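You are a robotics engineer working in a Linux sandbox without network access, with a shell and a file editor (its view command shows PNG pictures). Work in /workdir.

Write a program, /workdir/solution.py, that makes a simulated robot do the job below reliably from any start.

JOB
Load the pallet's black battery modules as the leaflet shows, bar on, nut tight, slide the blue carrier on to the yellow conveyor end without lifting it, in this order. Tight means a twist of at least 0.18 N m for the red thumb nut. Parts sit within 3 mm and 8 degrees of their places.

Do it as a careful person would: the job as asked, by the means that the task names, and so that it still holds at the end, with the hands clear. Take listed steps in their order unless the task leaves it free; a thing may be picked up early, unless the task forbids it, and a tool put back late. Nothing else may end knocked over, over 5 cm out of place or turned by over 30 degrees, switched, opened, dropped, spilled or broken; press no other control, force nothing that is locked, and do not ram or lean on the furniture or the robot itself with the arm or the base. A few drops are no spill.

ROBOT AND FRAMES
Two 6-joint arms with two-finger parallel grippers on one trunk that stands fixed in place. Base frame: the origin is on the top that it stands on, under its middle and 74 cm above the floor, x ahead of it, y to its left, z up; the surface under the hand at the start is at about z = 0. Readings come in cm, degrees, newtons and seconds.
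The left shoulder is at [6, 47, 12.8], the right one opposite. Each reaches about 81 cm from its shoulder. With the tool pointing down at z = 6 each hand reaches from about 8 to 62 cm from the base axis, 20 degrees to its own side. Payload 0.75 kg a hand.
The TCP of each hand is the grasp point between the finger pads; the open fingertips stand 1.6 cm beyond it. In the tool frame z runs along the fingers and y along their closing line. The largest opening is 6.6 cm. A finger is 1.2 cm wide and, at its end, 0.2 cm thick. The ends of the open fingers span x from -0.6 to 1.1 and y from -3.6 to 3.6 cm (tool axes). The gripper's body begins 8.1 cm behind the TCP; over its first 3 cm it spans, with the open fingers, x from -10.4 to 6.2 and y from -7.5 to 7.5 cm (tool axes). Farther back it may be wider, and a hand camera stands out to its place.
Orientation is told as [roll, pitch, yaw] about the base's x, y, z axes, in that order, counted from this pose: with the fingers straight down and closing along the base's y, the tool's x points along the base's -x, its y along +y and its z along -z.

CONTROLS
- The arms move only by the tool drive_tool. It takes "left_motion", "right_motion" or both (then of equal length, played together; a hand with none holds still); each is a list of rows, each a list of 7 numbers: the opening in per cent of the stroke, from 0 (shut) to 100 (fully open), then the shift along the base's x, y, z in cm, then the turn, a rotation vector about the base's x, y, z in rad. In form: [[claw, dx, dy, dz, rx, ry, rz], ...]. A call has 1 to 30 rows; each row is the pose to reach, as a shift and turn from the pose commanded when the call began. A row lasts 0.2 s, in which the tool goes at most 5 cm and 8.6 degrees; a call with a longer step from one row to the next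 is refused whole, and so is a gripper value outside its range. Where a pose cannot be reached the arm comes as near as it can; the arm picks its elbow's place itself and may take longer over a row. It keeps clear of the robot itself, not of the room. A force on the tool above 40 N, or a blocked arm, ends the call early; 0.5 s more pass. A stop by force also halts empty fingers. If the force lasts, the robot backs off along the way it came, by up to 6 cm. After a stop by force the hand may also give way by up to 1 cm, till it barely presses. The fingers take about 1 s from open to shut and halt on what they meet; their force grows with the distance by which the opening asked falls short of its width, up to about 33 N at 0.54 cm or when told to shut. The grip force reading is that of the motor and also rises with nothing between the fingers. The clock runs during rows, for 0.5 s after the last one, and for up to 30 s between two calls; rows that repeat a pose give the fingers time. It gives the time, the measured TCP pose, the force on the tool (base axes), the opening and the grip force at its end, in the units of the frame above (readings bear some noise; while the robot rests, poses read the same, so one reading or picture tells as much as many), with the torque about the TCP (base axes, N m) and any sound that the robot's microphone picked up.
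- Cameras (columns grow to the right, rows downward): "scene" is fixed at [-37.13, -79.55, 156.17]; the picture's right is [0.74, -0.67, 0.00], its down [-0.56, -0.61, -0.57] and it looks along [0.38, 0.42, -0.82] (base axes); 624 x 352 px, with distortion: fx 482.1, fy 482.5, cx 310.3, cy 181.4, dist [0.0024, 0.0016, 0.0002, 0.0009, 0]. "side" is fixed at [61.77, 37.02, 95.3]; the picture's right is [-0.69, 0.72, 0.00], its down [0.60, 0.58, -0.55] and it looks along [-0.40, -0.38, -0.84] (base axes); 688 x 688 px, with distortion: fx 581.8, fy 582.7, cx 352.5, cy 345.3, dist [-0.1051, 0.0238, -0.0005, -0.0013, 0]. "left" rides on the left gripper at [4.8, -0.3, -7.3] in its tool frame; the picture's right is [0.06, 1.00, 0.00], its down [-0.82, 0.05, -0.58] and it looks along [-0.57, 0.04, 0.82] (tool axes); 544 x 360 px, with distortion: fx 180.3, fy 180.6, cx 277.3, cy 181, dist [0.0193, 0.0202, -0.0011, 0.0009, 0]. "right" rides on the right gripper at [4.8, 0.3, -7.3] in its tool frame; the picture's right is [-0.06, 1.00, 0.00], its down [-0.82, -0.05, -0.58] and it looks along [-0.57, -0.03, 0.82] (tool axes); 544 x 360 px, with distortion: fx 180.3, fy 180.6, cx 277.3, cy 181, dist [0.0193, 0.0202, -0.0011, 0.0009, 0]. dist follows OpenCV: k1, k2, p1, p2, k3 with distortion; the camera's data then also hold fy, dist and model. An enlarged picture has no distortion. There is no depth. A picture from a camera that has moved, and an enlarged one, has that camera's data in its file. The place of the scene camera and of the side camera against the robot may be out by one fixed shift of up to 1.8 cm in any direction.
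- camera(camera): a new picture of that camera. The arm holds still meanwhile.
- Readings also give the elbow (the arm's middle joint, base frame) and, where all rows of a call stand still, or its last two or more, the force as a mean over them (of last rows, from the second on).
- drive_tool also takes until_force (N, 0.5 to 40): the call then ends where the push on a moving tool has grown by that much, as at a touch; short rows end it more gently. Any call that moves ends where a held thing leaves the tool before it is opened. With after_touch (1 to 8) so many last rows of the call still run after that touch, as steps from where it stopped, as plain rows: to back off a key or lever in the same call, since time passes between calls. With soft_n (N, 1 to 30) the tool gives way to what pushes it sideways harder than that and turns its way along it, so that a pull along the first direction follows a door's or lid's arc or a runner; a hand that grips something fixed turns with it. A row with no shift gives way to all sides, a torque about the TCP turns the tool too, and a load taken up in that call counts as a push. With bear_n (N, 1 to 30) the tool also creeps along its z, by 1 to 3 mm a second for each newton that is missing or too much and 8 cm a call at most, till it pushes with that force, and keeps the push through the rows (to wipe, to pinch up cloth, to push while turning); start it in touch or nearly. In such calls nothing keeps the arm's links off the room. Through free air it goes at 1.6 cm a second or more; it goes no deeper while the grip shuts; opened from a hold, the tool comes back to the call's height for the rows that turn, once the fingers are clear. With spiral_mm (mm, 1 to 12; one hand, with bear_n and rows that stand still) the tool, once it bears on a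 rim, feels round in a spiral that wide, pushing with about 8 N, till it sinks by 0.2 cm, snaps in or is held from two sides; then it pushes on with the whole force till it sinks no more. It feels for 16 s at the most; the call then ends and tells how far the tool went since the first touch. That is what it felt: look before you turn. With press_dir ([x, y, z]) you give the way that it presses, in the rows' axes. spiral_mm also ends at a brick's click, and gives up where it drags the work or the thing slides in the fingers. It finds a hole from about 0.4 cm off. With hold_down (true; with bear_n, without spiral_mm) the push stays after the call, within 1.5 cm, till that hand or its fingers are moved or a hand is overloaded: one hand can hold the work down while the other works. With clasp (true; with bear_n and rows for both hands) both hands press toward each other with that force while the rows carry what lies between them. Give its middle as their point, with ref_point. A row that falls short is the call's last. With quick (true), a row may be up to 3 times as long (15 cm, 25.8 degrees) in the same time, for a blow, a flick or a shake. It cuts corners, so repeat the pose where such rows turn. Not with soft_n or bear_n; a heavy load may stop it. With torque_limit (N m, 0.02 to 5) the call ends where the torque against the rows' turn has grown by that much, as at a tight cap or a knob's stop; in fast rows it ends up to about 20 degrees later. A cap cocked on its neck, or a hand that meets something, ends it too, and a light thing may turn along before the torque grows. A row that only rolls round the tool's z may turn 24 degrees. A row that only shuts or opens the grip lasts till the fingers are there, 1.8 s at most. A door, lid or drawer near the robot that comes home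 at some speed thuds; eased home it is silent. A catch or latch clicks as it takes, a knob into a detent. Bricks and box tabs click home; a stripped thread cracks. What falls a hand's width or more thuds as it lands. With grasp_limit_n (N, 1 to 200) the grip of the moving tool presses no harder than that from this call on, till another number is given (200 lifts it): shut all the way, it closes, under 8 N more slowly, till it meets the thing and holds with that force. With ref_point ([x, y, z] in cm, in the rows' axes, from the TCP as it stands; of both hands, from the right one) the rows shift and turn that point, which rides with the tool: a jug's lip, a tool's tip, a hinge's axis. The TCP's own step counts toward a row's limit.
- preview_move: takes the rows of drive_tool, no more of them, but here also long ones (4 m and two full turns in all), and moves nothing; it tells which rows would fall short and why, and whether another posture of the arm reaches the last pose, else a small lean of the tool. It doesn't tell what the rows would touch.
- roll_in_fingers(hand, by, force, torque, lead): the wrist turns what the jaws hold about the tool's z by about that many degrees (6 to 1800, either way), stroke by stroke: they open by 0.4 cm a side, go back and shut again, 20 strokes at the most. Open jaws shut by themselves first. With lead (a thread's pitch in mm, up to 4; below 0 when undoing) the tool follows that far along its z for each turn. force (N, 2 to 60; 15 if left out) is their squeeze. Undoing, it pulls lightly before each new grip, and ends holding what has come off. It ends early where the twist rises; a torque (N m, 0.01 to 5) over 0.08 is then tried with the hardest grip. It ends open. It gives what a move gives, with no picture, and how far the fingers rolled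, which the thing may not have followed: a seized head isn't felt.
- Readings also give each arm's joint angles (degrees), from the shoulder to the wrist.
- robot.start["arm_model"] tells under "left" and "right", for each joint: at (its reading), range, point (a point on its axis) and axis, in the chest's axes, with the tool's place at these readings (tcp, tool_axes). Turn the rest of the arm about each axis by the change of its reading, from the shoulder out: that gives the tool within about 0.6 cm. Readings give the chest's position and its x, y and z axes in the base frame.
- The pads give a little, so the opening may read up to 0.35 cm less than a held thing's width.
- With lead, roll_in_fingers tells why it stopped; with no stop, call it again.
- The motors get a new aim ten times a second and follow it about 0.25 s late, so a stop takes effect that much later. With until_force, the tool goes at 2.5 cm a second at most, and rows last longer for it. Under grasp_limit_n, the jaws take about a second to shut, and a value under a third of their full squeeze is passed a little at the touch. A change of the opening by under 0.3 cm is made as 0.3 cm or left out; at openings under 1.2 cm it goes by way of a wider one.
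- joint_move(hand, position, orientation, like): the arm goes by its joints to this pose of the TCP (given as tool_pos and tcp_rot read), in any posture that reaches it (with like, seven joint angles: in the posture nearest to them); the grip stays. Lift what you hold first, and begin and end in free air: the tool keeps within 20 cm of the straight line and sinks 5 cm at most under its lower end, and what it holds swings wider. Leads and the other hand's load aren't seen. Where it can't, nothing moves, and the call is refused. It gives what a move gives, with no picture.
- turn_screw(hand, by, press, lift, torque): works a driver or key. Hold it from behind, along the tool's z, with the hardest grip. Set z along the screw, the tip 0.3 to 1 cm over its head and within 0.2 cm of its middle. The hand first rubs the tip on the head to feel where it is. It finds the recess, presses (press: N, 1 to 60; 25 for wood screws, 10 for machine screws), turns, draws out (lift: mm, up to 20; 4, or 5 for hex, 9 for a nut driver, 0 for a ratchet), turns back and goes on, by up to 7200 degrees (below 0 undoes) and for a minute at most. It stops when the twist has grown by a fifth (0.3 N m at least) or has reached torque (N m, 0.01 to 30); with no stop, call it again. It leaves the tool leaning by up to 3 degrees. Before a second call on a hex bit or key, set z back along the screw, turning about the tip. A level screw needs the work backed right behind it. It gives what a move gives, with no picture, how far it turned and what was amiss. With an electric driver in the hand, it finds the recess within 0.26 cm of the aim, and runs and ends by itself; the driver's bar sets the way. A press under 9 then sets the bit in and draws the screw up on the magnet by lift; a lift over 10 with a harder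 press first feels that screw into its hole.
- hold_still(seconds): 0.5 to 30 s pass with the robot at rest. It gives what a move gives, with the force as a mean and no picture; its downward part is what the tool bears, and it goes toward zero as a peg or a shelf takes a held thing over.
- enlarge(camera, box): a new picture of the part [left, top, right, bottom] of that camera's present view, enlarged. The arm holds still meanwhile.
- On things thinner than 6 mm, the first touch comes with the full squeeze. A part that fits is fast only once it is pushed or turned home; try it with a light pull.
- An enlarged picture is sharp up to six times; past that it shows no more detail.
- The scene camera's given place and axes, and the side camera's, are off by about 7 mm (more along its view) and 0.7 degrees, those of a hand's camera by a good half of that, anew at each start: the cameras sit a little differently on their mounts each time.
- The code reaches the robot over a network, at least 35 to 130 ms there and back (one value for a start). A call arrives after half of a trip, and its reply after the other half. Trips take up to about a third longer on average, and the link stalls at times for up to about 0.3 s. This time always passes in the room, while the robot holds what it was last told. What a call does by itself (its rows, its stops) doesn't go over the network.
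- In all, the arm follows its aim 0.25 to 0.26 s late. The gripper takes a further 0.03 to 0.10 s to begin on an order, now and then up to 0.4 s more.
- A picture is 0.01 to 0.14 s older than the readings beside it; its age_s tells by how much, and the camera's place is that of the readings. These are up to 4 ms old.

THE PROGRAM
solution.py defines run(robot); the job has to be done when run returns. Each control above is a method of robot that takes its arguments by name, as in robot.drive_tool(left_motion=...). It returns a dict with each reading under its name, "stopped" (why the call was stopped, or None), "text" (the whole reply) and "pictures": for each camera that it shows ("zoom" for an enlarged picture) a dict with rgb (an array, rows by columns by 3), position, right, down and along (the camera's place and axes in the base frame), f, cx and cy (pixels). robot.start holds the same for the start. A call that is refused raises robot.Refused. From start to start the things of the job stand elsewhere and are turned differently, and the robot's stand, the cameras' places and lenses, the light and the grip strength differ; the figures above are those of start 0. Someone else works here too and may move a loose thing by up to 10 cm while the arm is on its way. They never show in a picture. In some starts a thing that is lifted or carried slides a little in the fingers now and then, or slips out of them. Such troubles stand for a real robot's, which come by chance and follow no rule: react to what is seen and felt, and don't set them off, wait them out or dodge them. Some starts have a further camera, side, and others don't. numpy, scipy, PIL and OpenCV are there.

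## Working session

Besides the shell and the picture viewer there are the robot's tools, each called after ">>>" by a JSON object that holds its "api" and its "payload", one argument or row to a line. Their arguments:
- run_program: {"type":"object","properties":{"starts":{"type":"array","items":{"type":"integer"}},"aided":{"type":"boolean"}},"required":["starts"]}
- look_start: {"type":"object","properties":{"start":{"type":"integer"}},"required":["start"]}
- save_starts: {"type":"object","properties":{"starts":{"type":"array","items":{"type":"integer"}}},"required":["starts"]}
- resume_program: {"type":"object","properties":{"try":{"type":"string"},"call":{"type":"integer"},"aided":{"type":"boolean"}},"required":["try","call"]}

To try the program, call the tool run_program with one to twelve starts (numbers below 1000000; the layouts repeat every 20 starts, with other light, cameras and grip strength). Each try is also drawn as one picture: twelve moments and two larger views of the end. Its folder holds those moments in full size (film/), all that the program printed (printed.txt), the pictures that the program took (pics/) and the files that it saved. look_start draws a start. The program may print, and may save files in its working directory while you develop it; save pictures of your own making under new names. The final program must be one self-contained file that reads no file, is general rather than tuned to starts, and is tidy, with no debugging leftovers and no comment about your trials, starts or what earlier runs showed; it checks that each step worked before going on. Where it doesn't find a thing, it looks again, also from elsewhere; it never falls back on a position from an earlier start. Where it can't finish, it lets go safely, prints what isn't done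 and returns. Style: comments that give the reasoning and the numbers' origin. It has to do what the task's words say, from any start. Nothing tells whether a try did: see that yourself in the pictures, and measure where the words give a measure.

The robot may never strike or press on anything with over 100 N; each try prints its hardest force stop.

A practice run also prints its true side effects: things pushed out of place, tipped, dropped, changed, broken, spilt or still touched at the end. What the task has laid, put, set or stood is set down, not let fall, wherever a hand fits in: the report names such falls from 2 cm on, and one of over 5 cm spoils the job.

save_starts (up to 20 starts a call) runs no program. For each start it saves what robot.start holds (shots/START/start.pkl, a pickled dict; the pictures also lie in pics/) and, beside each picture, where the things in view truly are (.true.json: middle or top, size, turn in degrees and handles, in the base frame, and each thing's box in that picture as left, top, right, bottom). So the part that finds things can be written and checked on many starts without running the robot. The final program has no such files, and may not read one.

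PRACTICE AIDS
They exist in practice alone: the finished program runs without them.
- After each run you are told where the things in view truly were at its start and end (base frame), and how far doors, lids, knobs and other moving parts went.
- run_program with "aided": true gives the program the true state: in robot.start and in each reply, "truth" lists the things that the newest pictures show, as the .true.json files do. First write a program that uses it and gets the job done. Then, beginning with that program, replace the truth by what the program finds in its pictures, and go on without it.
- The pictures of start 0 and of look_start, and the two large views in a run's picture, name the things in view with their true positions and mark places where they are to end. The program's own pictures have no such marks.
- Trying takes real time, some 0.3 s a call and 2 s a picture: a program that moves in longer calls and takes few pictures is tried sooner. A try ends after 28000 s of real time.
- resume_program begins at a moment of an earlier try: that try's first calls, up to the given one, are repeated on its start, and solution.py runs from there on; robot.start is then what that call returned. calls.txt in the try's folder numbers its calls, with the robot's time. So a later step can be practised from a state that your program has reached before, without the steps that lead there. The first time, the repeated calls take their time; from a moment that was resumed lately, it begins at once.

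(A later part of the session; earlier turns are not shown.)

```bash
cd /workdir; cat src/a_base.py src/b_vision.py
```

```text
"""Load the battery modules into the carrier, clamp them and send the carrier down the conveyor.

The fits are far tighter (0.5 to 0.8 mm a side) than the arms' readings are true (1 cm, 3
degrees). So each arm first calibrates itself on the carrier's pocket rims, and every grasp and
every insertion is aimed with an enlarged picture of the hand's camera, taken just before it.
Lengths are in cm, poses are 4 x 4 matrices in the base frame unless another frame is named.
"""
from functools import partial
from itertools import product

import cv2
import numpy as np
from numpy.linalg import inv, norm
from scipy.optimize import least_squares
from scipy.spatial.transform import Rotation

# ---------------------------------------------------------------------------------------------
# The parts' own measures, triangulated from enlarged pictures. Where they stand is never assumed.

# Carrier frame: on the post's axis, level with the pocket rims, y along the conveyor.
RIM_Z = 7.05                        # height of the rims over the bench
RIM_IN, RIM_OUT = 2.563, 2.8        # radii of a rim's flat top; inside it lies a 2 mm lead-in
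POCKET_DEPTH = 1.57
# The leaflet's order: the far row (step 2), then the near row (step 3).
POCKETS = [(x, y) for x in (4.0, -4.0) for y in (-9.9, -3.3, 3.3, 9.9)]
PLATE = (7.5, 13.5)                 # half width and half length
STUD_TOP = 9.44
STUD_R, STUD_FLAT = 0.4, 0.3        # radii of the M8 stud and of its flat end, inside a 45 degree chamfer
POST_R = 0.85                       # round the corners of the 1.2 cm square post
RAIL_X, RAIL_Z = 8.0, 5.6           # the middle of the conveyor's rails, and their height
STOP_T, STOP_Z = 1.45, 6.8          # the yellow stop: from its back to a carrier that touches it; height
# Module frame: middle of its top, the lid's line along y, the label toward -x. The leaflet shows
# all lines along the bar, so a loaded module has the carrier's axes.
MODULE_R, MODULE_H = 2.3, 8.6
LID_R, LID_Z = 1.745, -0.2          # the lid lies sunk ...
LIP_R, LIP_Z = 1.84, -0.02          # ... inside this lip
SEAT_Z = MODULE_H - POCKET_DEPTH    # top of a seated module, in the carrier frame
TRAY_RIM = 6.0                      # height of the rim of the pallet's tray
TRAY_TOP = 12.6                     # top of a module that stands in the pallet's tray
# Bar frame: middle of its top face, y along it. Nut frame: middle of its top face.
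BAR_W, BAR_L, BAR_T, BAR_HOLE = 5.0, 24.4, 1.0, 1.3
NUT_R, NUT_H, BRASS_R, BORE_R = 1.5, 1.4, 0.727, 0.426
NUT_FREE = 0.65                     # so far the nut slips over the stud before its thread begins
REST_Z = 5.0                        # the rest that holds the bar and the nut ready

# The gripper, in the tool frame.
STROKE = 6.6
TIP_X, TIP_Z = (-0.19, 0.8), 1.5    # the two corners of a fingertip, as the hand's camera sees them
PAD_X = 0.3                         # the middle of a pad
SQUEEZE = 0.9                       # asked this far under a thing's width, the grip is at its hardest
MAST_R = 5.0                        # the foot of the robot's own mast, at the origin
UP = np.array([0.0, 0.0, 1.0])
DOWN = np.diag([-1.0, 1.0, -1.0])   # the tool's axes with the fingers straight down


class Trouble(Exception):
    """The job can't go on."""


class Mishap(Exception):
    """A step went wrong: see how things stand, and try again."""


# ---------------------------------------------------------------------------------------------
# Poses

def rot(vector):
    return cv2.Rodrigues(np.asarray(vector, float))[0]


def about_z(degrees):
    return rot(UP * np.radians(degrees))


def frame(axes=np.eye(3), place=(0, 0, 0)):
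    pose = np.eye(4)
    pose[:3, :3], pose[:3, 3] = axes, place
    return pose


def at(pose, points):
    return np.asarray(points, float) @ pose[:3, :3].T + pose[:3, 3]


def gap(a, b):
    """Shift and rotation vector that lead from pose a to pose b."""
    turn = Rotation.from_matrix(b[:3, :3] @ a[:3, :3].T).as_rotvec()
    return np.concatenate([b[:3, 3] - a[:3, 3], turn])


def shifted(pose, step):
    return frame(rot(step[3:]) @ pose[:3, :3], pose[:3, 3] + step[:3])


def raised(pose, height):
    return frame(pose[:3, :3], pose[:3, 3] + UP * height)


def heading(pose):
    """Turn about the vertical in degrees, taken from y, which a lean of the tool leaves level."""
    return np.degrees(np.arctan2(-pose[0, 1], pose[1, 1]))


def levelled(pose):
    return frame(about_z(heading(pose)), pose[:3, 3])


def tilt(pose):
    return np.degrees(np.arccos(np.clip(abs(pose[2, 2]), 0, 1)))


def apart(a, b):
    """Level distance between two poses."""
    return norm(a[:2, 3] - b[:2, 3])


def tool_axes(yaw, lean=0.0):
    """Fingers down, turned by yaw, and leaning forward about their closing line for more reach."""
    return about_z(yaw) @ rot([0, -np.radians(lean), 0]) @ DOWN


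def unit(v):
    return v / np.maximum(norm(v, axis=-1, keepdims=True), 1e-9)


def spread(level, height, lean, yaw):
    """Covariance of a pose from its standard deviations in cm and degrees."""
    return np.diag(np.array([level, level, height, *np.radians([lean, lean, yaw])]) ** 2)


STILL = spread(0.01, 0.01, 0.01, 0.01)      # for a fit that only tests a pose


# ---------------------------------------------------------------------------------------------
# Vision. A thing is modelled by its edges: each row holds a point, the edge's direction there and
# the direction toward the brighter side. Edges hold under any exposure and colour cast.

def sample(image, pixels):
    pixels = np.asarray(pixels, np.float32)
    grid = pixels.reshape(-1, pixels.shape[-2], 2)
    values = cv2.remap(image, grid, None, cv2.INTER_LINEAR, borderMode=cv2.BORDER_REPLICATE)
    return values.reshape(pixels.shape[:-1] + image.shape[2:])


def told_pose(picture):
    axes = np.array([picture["right"], picture["down"], picture["along"]]).T
    return frame(Rotation.from_matrix(axes).as_matrix(), picture["position"])


class View:
    """A picture with its camera's pose; `free` is 1 where no finger or border is in the way."""

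    def __init__(self, picture, pose):
        self.pose = pose
        self.rgb = np.asarray(picture["rgb"], np.float32)
        self.grey = cv2.GaussianBlur(self.rgb.mean(axis=2), (0, 0), 0.7)
        self.bluish = cv2.GaussianBlur(5 * (self.rgb[..., 2] - self.rgb[..., 0]), (0, 0), 1.3)
        self.green = cv2.GaussianBlur(self.rgb[..., 1], (0, 0), 0.7)
        self.focus = np.array([picture["f"], picture.get("fy", picture["f"])])
        self.centre = np.array([picture["cx"], picture["cy"]])
        self.dist = np.array(picture.get("dist", np.zeros(5)), float)
        self.free = np.zeros(self.grey.shape, np.float32)
        self.free[4:-4, 4:-4] = 1

    def pix(self, points, pose=None):
        local = at(inv(self.pose if pose is None else pose), points)
        depth = np.maximum(local[..., 2], 0.5)
        x, y = np.clip(local[..., 0] / depth, -4, 4), np.clip(local[..., 1] / depth, -4, 4)
        k1, k2, p1, p2, k3 = self.dist
        r2 = x * x + y * y
        gain = 1 + r2 * (k1 + r2 * (k2 + r2 * k3))
        bent = [x * gain + 2 * p1 * x * y + p2 * (r2 + 2 * x * x),
                y * gain + p1 * (r2 + 2 * y * y) + 2 * p2 * x * y]
        return np.stack(bent, axis=-1) * self.focus + self.centre

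    def shows(self, points):
        return sample(self.free, self.pix(points)) > 0.99

    def cover(self, points):
        """Mark what lies behind the convex hull of these points as hidden."""
        hull = cv2.convexHull(np.rint(np.clip(self.pix(points), -3e4, 3e4)).astype(np.int32))
        cv2.fillConvexPoly(self.free, hull, 0)
        cv2.polylines(self.free, [hull], True, 0, 7)

    def flat(self, pose, reach, per_cm):
        """The pixels of a square of pose's xy plane, for a picture of it as from straight above."""
        steps = np.arange(-round(reach * per_cm), round(reach * per_cm) + 1) / per_cm
        grid = np.stack(np.broadcast_arrays(steps[None, :], steps[:, None], 0.0), axis=-1)
        return self.pix(at(pose, grid))

    def eye(self, pose):
        """The camera's place in a thing's frame."""
        return at(inv(pose), self.pose[:3, 3])


def circle(centre, radius, count, brighter):
    """brighter is 1 where the outside is the brighter side, -1 where the inside is."""
    angle = (np.arange(count) + 0.5) * 2 * np.pi / count
    out = np.c_[np.cos(angle), np.sin(angle), np.zeros(count)]
    return np.c_[np.asarray(centre) + radius * out, np.cross(UP, out), out * brighter]


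def line(a, b, count, brighter):
    a, b = np.asarray(a, float), np.asarray(b, float)
    part = (np.arange(count)[:, None] + 0.5) / count
    return np.c_[a + part * (b - a), np.tile(unit(b - a), (count, 1)), np.tile(brighter, (count, 1))]


def rectangle(half_x, half_y, z, counts, brighter):
    """counts: points on each side along x and on each side along y."""
    return np.vstack(
        [line((-half_x, s * half_y, z), (half_x, s * half_y, z), counts[0], (0, s * brighter, 0))
         for s in (-1, 1)]
        + [line((s * half_x, -half_y, z), (s * half_x, half_y, z), counts[1], (s * brighter, 0, 0))
           for s in (-1, 1)])


def unhidden(view, pose, edges, cylinders):
    """The edges that no cylinder (pose of its top, radius, length) hides from the camera."""
    keep = np.ones(len(edges), bool)
    for top, radius, length in cylinders:
        start = at(inv(top) @ pose, edges[:, :3])
        ray = view.eye(top) - start
        rise = np.where(abs(ray[:, 2]) < 1e-6, 1e-6, ray[:, 2])
        ends = np.sort([(-length - 0.1 - start[:, 2]) / rise, (0.1 - start[:, 2]) / rise], axis=0)
        low, high = np.maximum(ends[0], 0), np.minimum(ends[1], 1)
        nearest = -(start[:, :2] * ray[:, :2]).sum(1) / ((ray[:, :2] ** 2).sum(1) + 1e-9)
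        miss = norm(start[:, :2] + np.clip(nearest, low, high)[:, None] * ray[:, :2], axis=1)
        keep &= (low > high) | (miss > radius + 0.1)
    return edges[keep]


def seek(images, pixels, normals, width):
    """Offset (to a fraction of a pixel) and strength of the best step up along each normal."""
    steps = np.arange(-width - 1, width + 1.01, 0.5)
    along = normals[:, ::-1] * [1, -1]
    across = pixels[:, None] + steps[:, None] * normals[:, None]
    profile = np.array([sum(sample(image, across + k * along[:, None]) for k in (-1.2, 0, 1.2)) / 3
                        for image in images])
    slope, steps = (profile[..., 2:] - profile[..., :-2]).max(axis=0), steps[2:-2]
    inner = slope[:, 1:-1]
    peak = (inner >= slope[:, 2:]) & (inner >= slope[:, :-2])
    best = np.argmax(np.sqrt(np.maximum(inner, 0)) * peak * np.exp(-0.5 * (steps / width) ** 2), 1)
    row = np.arange(len(slope))
    a, b, c = slope[row, best], slope[row, best + 1], slope[row, best + 2]
    return steps[best] + 0.25 * (a - c) / np.minimum(a - 2 * b + c, -1e-6), b * peak[row, best]


class Fit:
    """A fitted pose; `count` edge points, `share` of those in sight, lie on an edge."""

    def __init__(self, pose, share=0.0, count=0, weight=np.zeros((6, 6))):
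        self.pose, self.share, self.count, self.weight = pose, share, count, weight


def track(view, expected, cov, edges, start=None, widths=(6, 4, 3, 2, 2, 1.5), images=None):
    """Pull a pose on to the picture's edges, in narrowing bands; cov keeps it near `expected`."""
    pose = expected if start is None else start
    prior = inv(cov)
    for width in widths:
        seen = edges[view.shows(at(pose, edges[:, :3]))] if len(edges) else edges
        if len(seen) < 8:
            return Fit(pose)
        points = seen[:, :3]
        pixels = view.pix(at(pose, points))
        normals = unit(view.pix(at(pose, points + 0.01 * seen[:, 3:6])) - pixels)[:, ::-1] * [1, -1]
        bright = view.pix(at(pose, points + 0.01 * seen[:, 6:9])) - pixels
        normals *= np.sign((bright * normals).sum(1))[:, None]
        offset, strength = seek(images or [view.grey], pixels, normals, width)
        trust = np.clip((strength - 1.5) / 4, 0, 1)         # grain makes slopes of 1 to 2 levels
        jac = np.array([((view.pix(at(shifted(pose, step), points)) - pixels) * normals).sum(1)
                        for step in np.eye(6) * 1e-3]).T * 1e3
        step = np.zeros(6)
        for _ in range(4):
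            miss = (offset - jac @ step) / (0.25 * width)
            weights = trust / (1 + miss ** 2) ** 2 / (0.5 * width) ** 2
            weight = jac.T @ (jac * weights[:, None])
            pull = jac.T @ (weights * offset) - prior @ gap(expected, pose)
            step = np.linalg.solve(weight + prior, pull)
        pose = shifted(pose, step)
    good = (trust > 0.3) & (abs(offset - jac @ step) < 0.6 * width)
    return Fit(pose, good.mean(), int(good.sum()), weight)


def scan(view, pose, edges, reach, per_cm, turns=(0,), scales=(1,), top=3, images=None):
    """Best places for a flat thing within `reach` of a pose, as starts for track().

    The picture is rectified to the thing's plane, and the edges' directions are matched at every
    place in it. A scale other than 1 stands for a thing that is nearer to the camera or farther.
    """
    height = np.median(edges[:, 2])
    radius = norm(edges[:, :2], axis=1).max()
    rim = int(radius * max(scales) * per_cm) + 3
    half = int(reach * per_cm)
    pixels = view.flat(pose @ frame(place=UP * height), (rim + half) / per_cm, per_cm)
    flats = [cv2.GaussianBlur(sample(image, pixels), (0, 0), 0.7) for image in images or [view.grey]]
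    free = sample(view.free, pixels)
    gx, gy = (np.array([cv2.Sobel(flat, -1, dx, 1 - dx) / 8 for flat in flats]) for dx in (1, 0))
    size = np.hypot(gx, gy) + 1.5
    answers = []
    for angle in np.arange(16) * np.pi / 8:
        agree = np.maximum(((gx * np.cos(angle) + gy * np.sin(angle)) / size).max(axis=0), 0) ** 4 * free
        agree = cv2.dilate(agree.astype(np.float32), np.ones((3, 3), np.uint8))
        # An edge in plain sight that isn't there counts against a place; a hidden one doesn't.
        answers.append(cv2.GaussianBlur(agree - 0.15 * free, (0, 0), 0.8))
    found = []
    for turn in turns:
        sides = edges[:, 6:9] @ about_z(turn).T
        bins = np.rint(np.arctan2(sides[:, 1], sides[:, 0]) * 8 / np.pi).astype(int) % 16
        for scale in scales:
            cells = np.rint(edges[:, :3] @ about_z(turn).T * scale * per_cm).astype(int) + rim
            score = sum(answers[b][y:y + 2 * half + 1, x:x + 2 * half + 1]
                        for (x, y, _), b in zip(cells, bins)) / len(edges)
            peaks = (score == cv2.dilate(score, np.ones((9, 9), np.uint8))) & (score > 0.02)
            found += [(score[y, x], (x - half) / per_cm, (y - half) / per_cm, turn, scale)
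                      for y, x in zip(*np.nonzero(peaks))]
    places, starts = [], []
    for _, x, y, turn, scale in sorted(found, reverse=True):
        if all(np.hypot(x - a, y - b) > min(0.8, radius / 2) for a, b in places):
            start = pose @ frame(about_z(turn), (x, y, 0))
            start[:3, 3] += (at(start, UP * height) - view.pose[:3, 3]) * (1 / scale - 1)
            places.append((x, y))
            starts.append(start)
            if len(starts) == top:
                break
    return starts


def best_of(fits):
    """Edges that are missed count against a fit: a row of pockets also fits one pocket further on."""
    return max(fits, key=lambda fit: fit.count * (2 - 1 / max(fit.share, 0.5)), default=Fit(np.eye(4)))


def blobs(view, middle, reach, test):
    """Patches of a colour on a level plane, the largest first, as (area, outline points)."""
    per_cm = 4
    pixels = view.flat(frame(place=middle), reach, per_cm)
    mask = test(*np.moveaxis(sample(view.rgb, pixels), -1, 0)) & (sample(view.free, pixels) > 0.99)
    mask = cv2.morphologyEx(mask.astype(np.uint8), cv2.MORPH_OPEN, np.ones((3, 3), np.uint8))
    outlines = cv2.findContours(mask, cv2.RETR_EXTERNAL, cv2.CHAIN_APPROX_NONE)[0]
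    patches = [(cv2.contourArea(o) / per_cm ** 2, o[:, 0] / per_cm - reach + np.asarray(middle)[:2])
               for o in outlines]
    return sorted(patches, key=lambda patch: -patch[0])


def long_axis_pose(outline, height):
    """Pose of the smallest rectangle round an outline, its long side along y."""
    (x, y), (a, b), angle = cv2.minAreaRect(outline.astype(np.float32))
    yaw = (angle + (90 if a > b else 0) + 90) % 180 - 90
    return frame(about_z(yaw), (x, y, height))


def is_blue(r, g, b):
    return (b > 1.45 * r) & (b > 1.25 * g) & (b > 35)


def is_red(r, g, b):
    return (r > 1.7 * g) & (r > 1.5 * b) & (r > 60)


def is_yellow(r, g, b):
    return (r > 1.35 * b) & (g > 1.35 * b) & (g > 0.75 * r) & (g > 60)


def is_brown(r, g, b):
    return (r > 1.12 * g) & (r > 1.35 * b) & (g > b) & (r > 35)


def pallet_edge(view, near):
    """Pillars (x, y, radius, top) along the outline of the pallet and its tray, where they show."""
    pillars = []
    for area, outline in blobs(view, (*near[:2, 3], TRAY_RIM), 16, lambda r, g, b: r > 1.25 * b):
        hull = cv2.convexHull(outline.astype(np.float32))[:, 0] if area > 10 else np.zeros((0, 2))
        for a, b in zip(hull, np.roll(hull, 1, axis=0)):
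            pillars += [(x, y, 0.2, TRAY_RIM) for x, y in np.linspace(a, b, int(2 * norm(b - a)) + 1)]
    return pillars


def rim_edges(count):
    return np.vstack([circle((x, y, 0), radius, count, brighter) for x, y in POCKETS
                      for radius, brighter in ((RIM_IN, 1), (RIM_OUT, -1))])


def finger_edges(width):
    """Outline of both fingertips, which are darker than nearly anything behind them."""
    edges = []
    for side in (-1, 1):
        back, front = (np.array([x, side * width / 2, TIP_Z]) for x in TIP_X)
        outer = front + (0, side * 0.25, 0)
        edges += [line(back, front, 10, (0, -side, 0)),
                  line(back, back + 2 * np.array([-0.355, side * 0.1, -1]), 16, (0, -side, 0)),
                  line(outer, outer + 1.2 * np.array([0.215, side * 0.41, -1]), 16, (1, 0, 0.5))]
    return np.vstack(edges)
```

```bash
cd /workdir; cat src/c_arm.py src/d_parts.py
```

```text
# ---------------------------------------------------------------------------------------------
# The arms

def finger_points(width, side, length=9.6):
    """Points on a finger: a wedge that grows from its tip to the size given for the body."""
    return np.array([(x, side * (width / 2 + y), TIP_Z - h)
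                     for h in np.arange(0, length + 0.01, 0.4)
                     for x in np.linspace(TIP_X[0] - 0.2 * h, TIP_X[1] + (0.22 if h < 6 else 0.33) * h, 4)
                     for y in (0, 0.2 + 0.43 * h)])


def gripper_points(width):
    """The fingers, and the undersides of their rail, of the front mount and of the camera."""
    rail = [(x, y, -8.1) for x in (-3.5, 0, 3.5) for y in np.linspace(-7.5, 7.5, 11)]
    mount = [(x, y, -8.1) for x in np.linspace(-10.4, 6.2, 12) for y in (-3, 0, 3)]
    camera = [(x, y, -6.2) for x in (3.5, 6.2) for y in (-1.5, 1.5)]
    return np.vstack([finger_points(width, -1), finger_points(width, 1), rail, mount, camera])


def clearance(points, pillars):
    """Least distance of points from upright pillars (x, y, radius, top)."""
    pillars = np.asarray(pillars, float)
    aside = norm(points[:, None, :2] - pillars[:, :2], axis=2) - pillars[:, 2]
    return np.maximum(aside, points[:, None, 2] - pillars[:, 3]).min()


class Arm:
    """One arm. Its poses are true ones: the readings' joint angles plus calibrated offsets."""

    JOINTS = [0, 1, 3, 4, 5, 6]     # the readings list seven angles; the third joint doesn't exist
    # Friction leaves each joint this far behind its command (measured by small steps to and fro).
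    BAND = np.radians([0.12, 1.0, 0.45, 0.12, 0.2, 0.16])
    # Gravity bends the shoulder and the elbow by this much for each cm of lever, and for each N held.
    SAG, LOAD_SAG = np.radians([[0, 0.02, 0.007, 0, 0, 0], [0, 0.0014, 0.0028, 0, 0, 0]])

    def __init__(self, robot, side):
        self.robot, self.side = robot, side
        self.sign = 1 if side == "left" else -1
        model, chest = robot.start["arm_model"][side], np.array(robot.start["chest position"])
        self.zero = np.radians(model["at"])[self.JOINTS]
        self.limits = np.radians(model["range"])[self.JOINTS]
        self.limits[2, 0] = np.radians(14)      # the elbow is straight at 11 degrees: never flip it
        self.points = np.array(model["point"])[self.JOINTS] + chest
        self.axes = unit(np.array(model["axis"])[self.JOINTS])
        self.tool = frame(Rotation.from_matrix(np.array(model["tool_axes"]).T).as_matrix(),
                          np.array(model["tcp"]) + chest)
        self.offset = np.zeros(6)
        self.slack = np.zeros(6)                # where each joint stands in its friction band
        self.opening = STROKE                   # the opening asked for
        self.pressed = False                    # whether the command lies beyond something touched
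        self.unsure = True                      # whether the command is ill known: at first, after a stop
        self.held, self.in_hand = None, None    # the part in the fingers, and its pose in the tool frame
        self.read(robot.start)
        self.command = self.q                   # the joint angles of the pose last commanded
        picture = robot.start["pictures"].get(side) or robot.camera(camera=side)["pictures"][side]
        self.told_mount = inv(self.forward(self.q)) @ told_pose(picture)
        self.mount = self.told_mount
        self.whole = View(picture, told_pose(picture))

    def forward(self, q, jacobian=False):
        pose, axes, points = np.eye(4), [], []
        for axis, point, angle in zip(self.axes, self.points, q - self.zero):
            axes.append(pose[:3, :3] @ axis)
            points.append(at(pose, point))
            turn = rot(axis * angle)
            pose = pose @ frame(turn, point - turn @ point)
        pose = pose @ self.tool
        if jacobian:
            return pose, np.c_[np.cross(axes, pose[:3, 3] - np.array(points)), axes].T
        return pose

    def inverse(self, pose, q):
        """Joint angles near q for a pose, and by how much they miss it."""
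        weights = np.array([1, 1, 1, 20, 20, 20])   # a turn counts as at the 20 cm of the hand
        for _ in range(40):
            now, jac = self.forward(q, jacobian=True)
            miss, jac = gap(now, pose) * weights, jac * weights[:, None]
            if norm(miss) < 1e-3:
                break
            step = np.linalg.solve(jac.T @ jac + np.eye(6) * (0.05 + 2 * norm(miss)), jac.T @ miss)
            q = np.clip(q + step, *self.limits.T)
        return q, norm(miss)

    def stretch(self, pose):
        """From the shoulder to the wrist, 20 cm behind the TCP: 60.6 cm with the elbow straight."""
        return norm(at(pose, (0, 0, -20)) - self.points[1])

    def may_reach(self, pose):
        """A quick test. The headings allowed lie under 180 degrees apart, so turns go the right way round."""
        return -126 <= self.sign * heading(pose) <= 51 and self.stretch(pose) < 60.4

    def reaches(self, pose):
        """Whether the pose leaves the elbow and the wrist room for corrections."""
        if not self.may_reach(pose):
            return False
        out = pose[:2, 3] - self.points[1, :2]
        waist = -self.sign * np.degrees(np.arctan2(out[1], out[0]))
        guess = np.radians([waist, 15, 70, 0, 95, waist + self.sign * heading(pose)])
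        q, miss = self.inverse(pose, np.clip(guess, *self.limits.T))
        q = np.degrees(q)
        return miss < 0.02 and 27 < q[2] < 168 and 15 < q[4] < 122 and abs(q[5]) < 168

    def drawn_in(self, pose):
        """The pose, moved toward the shoulder as far as it takes to be reached."""
        inward = unit((self.points[1] - pose[:3, 3]) * [1, 1, 0])
        for distance in np.arange(0, 45, 1.5):
            nearer = frame(pose[:3, :3], pose[:3, 3] + inward * distance)
            if self.reaches(nearer):
                return nearer
        raise Mishap("the arm doesn't reach that far")

    def read(self, reply):
        self.reply = reply
        turn = Rotation.from_euler("xyz", reply[self.side + "_tcp_rot"], degrees=True).as_matrix()
        told = frame(turn @ DOWN, reply[self.side + "_tool_pos"])
        # The pose is told more finely than the joint angles are.
        self.q = self.inverse(told, np.radians(reply[self.side + "_joint angles"])[self.JOINTS])[0]
        self.width = reply[self.side + "_grip_width"]

    @property
    def pose(self):
        return self.forward(self.q + self.offset)

    @property
    def push(self):
        """The upward force on the tool, the joints' friction included."""
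        return self.reply[self.side + "_ft_force"][2]

    @property
    def twist(self):
        """The torque against a clockwise roll, the joint's friction included."""
        return self.reply[self.side + "_torque"][2]

    def holding(self, pose):
        """The tool's pose that brings the held part to this one."""
        return pose @ inv(self.in_hand)

    def sag(self, q):
        weight = self.held.weight if self.held else 0
        return self.forward(q, jacobian=True)[1][2] * (self.SAG + weight * self.LOAD_SAG)

    def send(self, steps, command, **options):
        """Send steps as rows, with the opening asked for; gives why the call stopped, if it did."""
        rows = [[100 * self.opening / STROKE, *map(float, step)] for step in steps]
        self.read(self.robot.drive_tool(**{self.side + "_motion": rows}, **options))
        # A row that is out of reach also ends a call.
        stopped = self.reply["stopped"] or next((key for key in self.reply if "out of reach" in key), None)
        self.command = command
        if stopped:     # the command is now where the tool was, and the tool has sunk a little since
            self.command, self.slack, self.unsure = self.q + self.sag(self.q) / 2, np.zeros(6), True
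        return stopped

    def drive(self, commands, **options):
        """Go through commanded joint angles, in rows within a row's limits of 5 cm and 8.6 degrees."""
        poses = [self.forward(self.command)]
        for pose in map(self.forward, commands):
            last = poses[-1]
            step = gap(last, pose)
            parts = int(max(norm(step[:3]) / 4.8, norm(step[3:]) / np.radians(8.2))) + 1
            poses += [shifted(last, step * k / parts) for k in range(1, parts + 1)]
        for first in range(0, len(poses) - 1, 30):
            steps = [gap(poses[first], pose) for pose in poses[first + 1:first + 31]]
            stopped = self.send(steps, commands[-1], **options)
            if self.held and self.width < self.held.width - 0.55:
                self.held = None
                raise Mishap("it slipped out of the fingers")
            if stopped:
                raise Mishap(stopped)

    def roll(self, degrees, **options):
        """Turn the wrist alone, clockwise as seen from above; False if that was stopped."""
        axis = self.forward(self.command)[:3, 2]
        angles = np.radians(np.linspace(0, degrees, int(abs(degrees) / 23) + 2))
        command = self.command - self.sign * angles[-1] * np.eye(6)[5]
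        return not self.send([(0, 0, 0, *axis * angle) for angle in angles], command, **options)

    @property
    def wrist(self):
        """The wrist's angle in degrees, counted like roll()."""
        return -self.sign * np.degrees(self.command[5])

    def renew_command(self):
        """Rows count from the command, so after a stop it is set anew, by an absolute move."""
        pose = self.forward(self.command)
        angles = Rotation.from_matrix(pose[:3, :3] @ DOWN).as_euler("xyz", degrees=True)
        try:
            self.read(self.robot.joint_move(hand=self.side, position=pose[:3, 3].tolist(),
                                            orientation=angles.tolist()))
        except self.robot.Refused:
            return
        self.slack = np.clip(self.command - self.q - self.sag(self.q), -self.BAND, self.BAND)
        self.unsure, self.pressed = False, True

    def move(self, *waypoints, speed=4.0, pressing=False, **options):
        """Go through the waypoints in straight lines, at `speed` cm a row.

        Each joint is commanded ahead by its sag, and by its friction band in the direction in
        which it moves. What these two leave unexplained here still holds after a short step.
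        """
        q, slack, start, commands = self.q, self.slack, self.pose, []
        rest = 0 if self.pressed else self.command - q - slack - self.sag(q)
        for goal in waypoints:
            step = gap(start, goal)
            length = max(norm(step[:3]), np.degrees(norm(step[3:])) / 1.8)
            pace = np.ones(int(length / speed) + (2 if length > 0.6 * speed else 1))
            pace[[0, -1]] = 0.5                 # gentle starts and stops keep the corners sharp
            for part in np.cumsum(pace) / pace.sum():
                ahead, miss = self.inverse(shifted(start, step * part), q + self.offset)
                if miss > 0.1:
                    raise Mishap("the arm doesn't reach that far")
                ahead = ahead - self.offset
                q, slack = ahead, np.clip(slack + 10 * (ahead - q), -self.BAND, self.BAND)
                rest = rest * np.exp(-max(length - 4, 0) / len(pace) / 8)
                commands.append(q + slack + self.sag(q) + rest)
            start = goal
        short = abs(q - self.q).max() < 0.05
        self.slack, self.pressed = slack, pressing
        self.drive(commands + commands[-1:], **options)
        if pressing:
            return
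        if norm(gap(start, self.pose)[:3]) > 1.8:       # in free air it ends within 1 cm
            self.command, self.unsure = self.q + self.sag(self.q) / 2, True
            raise Mishap("the hand was held up on its way")
        if short:                               # a joint that stayed put didn't cross its band
            self.slack = np.clip(slack + q - self.q, -self.BAND, self.BAND)

    def settle(self, goal, point=(0, 0, TIP_Z), within=0.06):
        """Correct until a point that rides with the tool is that near its place, sideways."""
        for _ in range(4):
            miss = at(goal, point) - at(self.pose, point)
            turn = np.degrees(norm(gap(self.pose, goal)[3:]))
            if norm(miss[:2]) < within and abs(miss[2]) < 0.12 + 2 * within and turn < 0.5 + 4 * within:
                break
            if miss[2] < -0.5 and self.push > 15:
                raise Mishap("something is in the hand's way")
            self.move(goal)

    def press(self, goal, force):
        """Go down to a pose, and command ever deeper until the soft joints push with that force."""
        for depth in (0.35, 0.9, 1.5, 2.2):
            self.move(raised(goal, -depth), speed=1.0, pressing=True)
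            if self.push > force:
                break

    def grip(self, opening, force=200):
        self.opening, self.held = min(opening, STROKE), None
        self.drive([self.command] * 3, grasp_limit_n=force)

    def holds(self, width):
        return width - 0.55 < self.width < width + 0.3      # the pads give by up to 0.35 cm

    def look(self, points=None, margin=12, widest=340, past_fingers=True):
        """A picture from the hand: whole, or enlarged to what it holds of these points."""
        if points is None:
            picture = self.robot.camera(camera=self.side)["pictures"][self.side]
        else:
            size = np.array(self.whole.grey.shape[::-1])
            pixels = np.clip(self.whole.pix(points, self.pose @ self.mount), 0, size)
            low, high = pixels.min(axis=0) - margin, pixels.max(axis=0) + margin
            # Past six times there is no more detail; under 1.6 times rims and grooves blur away.
            half = size / 2 * np.clip(((high - low) / size).max(), 1 / 6, widest / size[0])
            middle = np.clip((low + high) / 2, half, size - half)
            box = [int(round(x)) for x in (*(middle - half), *(middle + half))]
            picture = self.robot.enlarge(camera=self.side, box=box)["pictures"]["zoom"]
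        self.q = self.inverse(told_pose(picture) @ inv(self.told_mount), self.q)[0]
        view = View(picture, self.pose @ self.mount)
        for side in (-1, 1) if past_fingers else ():
            view.cover(at(self.pose, finger_points(self.width, side, 7.2)))
        return view


def calibrate(arms, sights, fingers, carrier):
    """Fit the arms' joint offsets and camera mounts, and the carrier's place, to what was seen.

    sights: (arm, joint readings, carrier in the camera's frame, weight of that fit).
    fingers: for an arm, the tool in the camera's frame, as its fingertips show it.
    """
    # What is known beforehand: offsets of about 2 degrees, mounts off by 4 mm and 0.4 degrees.
    sigma = np.concatenate([np.radians([2] * 6), [0.4] * 3, np.radians([0.4] * 3)])
    floor = spread(0.025, 0.025, 0.06, 0.05)        # what six offsets leave unexplained
    whiten = [np.linalg.cholesky(inv(inv(weight) + floor)).T for *_, weight in sights]
    finger_sigma = np.concatenate([[0.05, 0.04, 0.03], np.radians([1, 1, 0.25])])

    def unpack(x):
        parts = {arm: x[3 + 12 * k:15 + 12 * k] * sigma for k, arm in enumerate(arms)}
        place = frame(about_z(heading(carrier) + x[2]), (*(carrier[:2, 3] + x[:2]), RIM_Z))
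        return place, {arm: (p[:6], shifted(arm.told_mount, p[6:])) for arm, p in parts.items()}

    def misses(x):
        place, models = unpack(x)
        rows = [x[:3] / 10, x[3:]]
        for (arm, q, seen, _), scale in zip(sights, whiten):
            offset, mount = models[arm]
            rows.append(scale @ gap(place, arm.forward(q + offset) @ mount @ seen))
        for arm, seen in fingers.items():
            rows.append(gap(np.eye(4), models[arm][1] @ seen) / finger_sigma)
        return np.concatenate(rows)

    fit = least_squares(misses, np.zeros(3 + 12 * len(arms)))
    fit = least_squares(misses, fit.x, loss="soft_l1", f_scale=2)
    place, models = unpack(fit.x)
    for arm in arms:
        arm.offset, arm.mount = models[arm]
    return place, np.sqrt(np.mean(fit.fun ** 2))


# ---------------------------------------------------------------------------------------------
# The three kinds of part: how each looks and how it may be held

class Part:
    STANDING = spread(0.5, 0.2, 0.5, 5)     # how well a pose is known before the fit
    HELD = spread(0.5, 0.7, 6, 8)           # a part may have slid in the fingers
    turns, symmetry = (0,), (0,)            # yaws that tell it apart, and yaws that don't
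    held_turns = (0,)
    least = 0.55                            # share of its edges that has to be in sight ...
    sure = 0.7                              # ... and share of those that has to fit
    widest = 340                            # pixels of the hand's picture that are enlarged at most

    def __init__(self):
        self.opening = min(self.width + 0.9, STROKE)
        self.loose = []                     # poses of those that stand about, not yet fitted
        self.lost = []                      # places where one went missing
        self.source = None                  # where the last one was taken from

    def spot(self, view, expected, reach, cov, turns=(0,), scales=(1,), top=2):
        """Poses of such parts within reach of the expected pose, the best first."""
        images, fits = self.images(view), []
        per_cm = np.clip(view.focus[0] / norm(view.eye(expected)), 4, min(24, 170 / reach))
        starts = scan(view, expected, self.sketch(), reach, per_cm, turns, scales, top, images)
        for start in starts + [expected] * (reach <= 2):
            fit = track(view, start, cov, self.edges(view, start), widths=(8, 5, 3), images=images)
            if fit.share > 0.4:
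                edges = self.edges(view, fit.pose)
                fit = track(view, fit.pose, cov, edges, widths=(3, 2, 2), images=images)
                if fit.share > self.sure and fit.count > self.least * len(edges) and self.check(view, fit.pose):
                    fits.append(fit)
        return [self.turned(view, fit.pose) for fit in sorted(fits, key=lambda fit: -fit.count)]

    def span(self):
        """Points that a picture of the held part has to take in."""
        return circle(UP * 0, self.radius + 0.6, 8, 1)[:, :3]

    def images(self, view):
        return [view.grey]

    def check(self, view, pose):
        return True

    def turned(self, view, pose):
        return pose

    def standing(self, view, pose):
        """The pose of a part that stands about; the fit's small tilt is only noise."""
        return levelled(pose)

    def grips(self, source):
        """(cost, the tool's pose in the part's frame), with the pads' middle on the part's axis."""
        for lean in self.leans:
            for yaw in self.yaws:
                axes = tool_axes(yaw, lean)
                for extra, depth in enumerate(self.depths):
                    depth = min(depth, source[2, 3] - 0.3)
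                    yield 0.06 * lean + extra, frame(axes, -UP * depth - axes @ (self.pad, 0, TIP_Z))


class Module(Part):
    name = "module"
    width, height, radius, weight = 2 * MODULE_R, MODULE_H, MODULE_R, 2.8
    tops = (TRAY_TOP, MODULE_H, RIM_Z + SEAT_Z)
    sure = 0.83                             # a foot, or a lid taken at the wrong height, gets up to 0.8
    # 2.5 cm deep, the fingers' wedge still fits between two modules of a row.
    leans, yaws, depths, pad = (0, 6, 12, 18), range(-180, 180, 6), (2.5,), PAD_X

    def images(self, view):
        """The lid is bluer than the glossy lip round it, and where it glares itself, brighter."""
        return [view.bluish, view.grey]

    def sketch(self):
        return circle(UP * LID_Z, LID_R - 0.02, 40, -1)

    def edges(self, view, pose):
        """The lid's outline; seen at a slant, the lip cuts off some of its near side."""
        edges = circle(UP * LID_Z, LID_R, 72, -1)
        sight = view.eye(pose) - edges[:, :3]
        slant = -(edges[:, 6:9] * sight).sum(1) / abs(sight[:, 2])
        edges[:, :3] += edges[:, 6:9] * np.clip(slant * (LIP_Z - LID_Z) - (LIP_R - LID_R), 0, 0.3)[:, None]
        return edges

    def check(self, view, pose):
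        """A pocket far below has the size of a lid, but no black lip round it."""
        lip = at(pose, circle(UP * 0, 2.05, 24, 1)[:, :3])
        return is_blue(*sample(view.rgb, view.pix(lip)).T).mean() < 0.5

    def turned(self, view, pose):
        """The pose turned by less than a quarter turn, so that y runs along the lid's rib."""
        angles = np.arange(-90, 90, 1.0)
        strip = np.stack(np.broadcast_arrays(np.linspace(-0.3, 0.3, 25)[:, None],
                                             np.linspace(-1.35, 1.35, 40), LID_Z + 0.04), axis=-1)
        pixels = view.pix(at(pose, np.array([strip @ about_z(angle).T for angle in angles])))
        # Averaged along the rib's own direction, its two edges stay sharpest.
        score = sum((np.diff(sample(image, pixels).mean(axis=2), axis=1) ** 2).sum(axis=1)
                    for image in self.images(view))
        score = cv2.GaussianBlur(np.tile(score, 3)[None], (0, 0), 1.5)[0, len(angles):-len(angles)]
        return pose @ frame(about_z(angles[np.argmax(score)]))

    def standing(self, view, pose):
        """The rib has two ends, which the label tells apart; else keep to what was known."""
        known = [old for old in self.loose if apart(old, pose) < 1.2]
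        ends = [levelled(pose) @ frame(about_z(turn)) for turn in (0, 180)]
        return max(ends, key=lambda end: self.label_vote(view, end)
                   + 1.2 * np.sign(end[:3, 0] @ (known[0] if known else np.eye(4))[:3, 0]))

    def label_vote(self, view, pose):
        """Above 0 where the label is seen at its place, below 0 where that place is seen bare."""
        angles = np.radians(np.arange(-40, 41, 8))
        out = np.c_[-np.cos(angles), np.sin(angles), 0 * angles]
        sight = view.eye(pose) - MODULE_R * out
        facing = (unit(sight * [1, 1, 0]) * out).sum(axis=1) > 0.3
        points = at(pose, MODULE_R * out[:, None] - UP * np.array([1.8, 3.9, 4.4, 4.9])[:, None])
        grey = sample(view.grey, view.pix(points))
        bright = np.median(grey[:, 1:], axis=1) > 1.6 * grey[:, 0]
        # Only from steeply above is it sure that no neighbour hides the label.
        steep = norm(sight[:, :2], axis=1) * 4.4 / (sight[:, 2] + 4.4) < 1.8
        return np.where(bright, 1, -1 * steep)[facing & view.shows(points).all(axis=1)].sum()


class Fallen(Part):
    """A module that lies on its side. Its frame: at its middle, z up, y along it toward the lid."""
    name = "fallen module"
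    width, height, radius, weight = 2 * MODULE_R, MODULE_R, MODULE_H / 2, 2.8
    tops = (MODULE_R, TRAY_TOP - MODULE_H + MODULE_R)
    turns, sure = range(-90, 90, 6), 0.6    # its label and its shadow blur some of the outline
    STANDING = spread(0.5, 0.5, 0.5, 5)
    R, HALF = MODULE_R - 0.04, MODULE_H / 2 - 0.15      # as it shows, with its rounded edges

    def images(self, view):
        """All that is brighter than a shadow is levelled, so that only black outlines are left."""
        return [np.minimum(view.grey, 0.8 * np.median(view.grey))]

    def sketch(self):
        return rectangle(self.R, self.HALF, 0, (10, 18), 1)

    def edges(self, view, pose):
        """Its outline: the lines where the sight grazes it, and the ends' edges between them."""
        eye = view.eye(pose)
        toward = unit(eye * [1, 0, 1])
        rise = self.R / norm(eye[[0, 2]])
        edges = []
        for side in (-1, 1):
            end = np.array([0, side * self.HALF, 0])
            out = rise * toward + side * np.sqrt(1 - rise ** 2) * np.cross(toward, (0, 1, 0))
            edges.append(line(self.R * out - 0.9 * end, self.R * out + 0.9 * end, 24, out))
            # Of an end that faces the camera, the lower half stands against the ground.
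            half = toward * np.sign(self.HALF - side * eye[1])
            for angle in np.linspace(-1.1, 1.1, 14):
                out = rot((0, angle, 0)) @ half
                edges.append([[*(end + self.R * out), *np.cross(out, (0, 1, 0)), *unit(end)]])
        return np.vstack(edges)

    def check(self, view, pose):
        """A shadow is no darker than its surroundings; and only the brown tray lies above the bench."""
        edges = self.edges(view, pose)
        inside, outside = (sample(view.rgb, view.pix(at(pose, edges[:, :3] + step * edges[:, 6:])))
                           for step in (-0.35, 0.8))
        in_tray = is_brown(*outside.T).mean() > 0.3
        return (1.3 * inside < outside).mean() > 0.65 and in_tray == (pose[2, 3] > np.mean(self.tops))

    def standing(self, view, pose):
        height = min(self.tops, key=lambda top: abs(top - pose[2, 3]))
        return raised(levelled(pose), height - pose[2, 3])

    def brass(self, view, pose):
        """How warm in colour the end toward -y looks; the foot has contact rings of brass."""
        pose = (self.spot(view, pose, 1.5, self.STANDING) + [pose])[0]
        rings = np.vstack([circle(UP * 0, radius, 24, 1) for radius in np.arange(0.2, 1.7, 0.2)])
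        points = at(pose, rings[:, [0, 2, 1]] - (0, self.HALF, 0))
        red, _, blue = sample(view.rgb, view.pix(points)).T
        return np.median((red - blue) * view.shows(points)) / np.median(view.grey)

    def arc(self, pose, axes, pinch, drag):
        """The tool's poses that pinch it so far from its lid, drag it along, and tip it up.

        They end 4 mm inside the true arc about the foot's edge, so that this edge stays down.
        """
        edge = np.array([0, -MODULE_H / 2, -MODULE_R])
        lever = np.array([0, MODULE_H - pinch, MODULE_R + 0.2])
        points = [edge + lever] + [
            edge + (0, drag, 0) + rot((part * np.pi / 2, 0, 0)) @ (lever - (0, 0.4 * part, 0))
            for part in np.linspace(0, 1, 7)]
        return [pose @ frame(axes, point - axes @ (PAD_X, 0, 0)) for point in points]

    def sweep(self, pose, axes, side):
        """The tool's poses that roll it 3 cm aside, with one fingertip just behind its top."""
        return [pose @ frame(axes, (side * aside, 0, TIP_Z + 1.5)) for aside in (0.9, 4.4)]


class Bar(Part):
    name = "bar"
    width, height, radius, weight = BAR_W, BAR_T, BAR_L / 2, 2.8
    tops = (REST_Z + BAR_T, BAR_T)
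    turns, symmetry, least = range(-90, 90, 3), (0, 180), 0.22
    held_turns = range(-6, 7, 3)
    widest = 480                            # only its far end tells whether it has swung in the fingers
    # Held at its middle, where it balances and where the fingertips fit between the modules.
    leans, yaws, depths, pad = (0, 6, 12, 18), (-90, 90), (1.3, 0.85), PAD_X
    HOLE = rectangle(BAR_HOLE / 2, BAR_HOLE / 2, 0, (12, 12), 1)

    def sketch(self):
        return np.vstack([rectangle(BAR_W / 2, BAR_L / 2, 0, (8, 24), -1), self.HOLE[::2]])

    def edges(self, view, pose):
        return np.vstack([rectangle(BAR_W / 2, BAR_L / 2, 0, (16, 50), -1), self.HOLE])

    def check(self, view, pose):
        """Only the hole tells where along the bar the picture is."""
        return track(view, pose, STILL, self.HOLE, widths=(2.5,)).count > 0.5 * len(self.HOLE)


class Nut(Part):
    name = "nut"
    width, height, radius, weight = 2 * NUT_R - 0.05, NUT_H, NUT_R, 0.2
    tops = (REST_Z + NUT_H, NUT_H, RIM_Z + SEAT_Z + BAR_T / 2 + NUT_H)
    symmetry = range(-180, 180, 60)
    # Held on the tool's own axis, about which the wrist will turn it, and clear of its underside.
    leans, yaws, depths, pad = (0,), range(-180, 180, 10), (NUT_H - 0.5,), 0.0

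    def images(self, view):
        return [view.green]     # parts brass from red best

    def sketch(self):
        return np.vstack([circle(UP * 0, BRASS_R, 48, -1), circle(UP * 0, BORE_R, 24, 1)])

    def edges(self, view, pose):
        return self.sketch()

    def check(self, view, pose):
        ring = sample(view.rgb, view.pix(at(pose, circle(UP * 0, 1.05, 24, 1)[:, :3])))
        return is_red(*ring.T).mean() > 0.5
```

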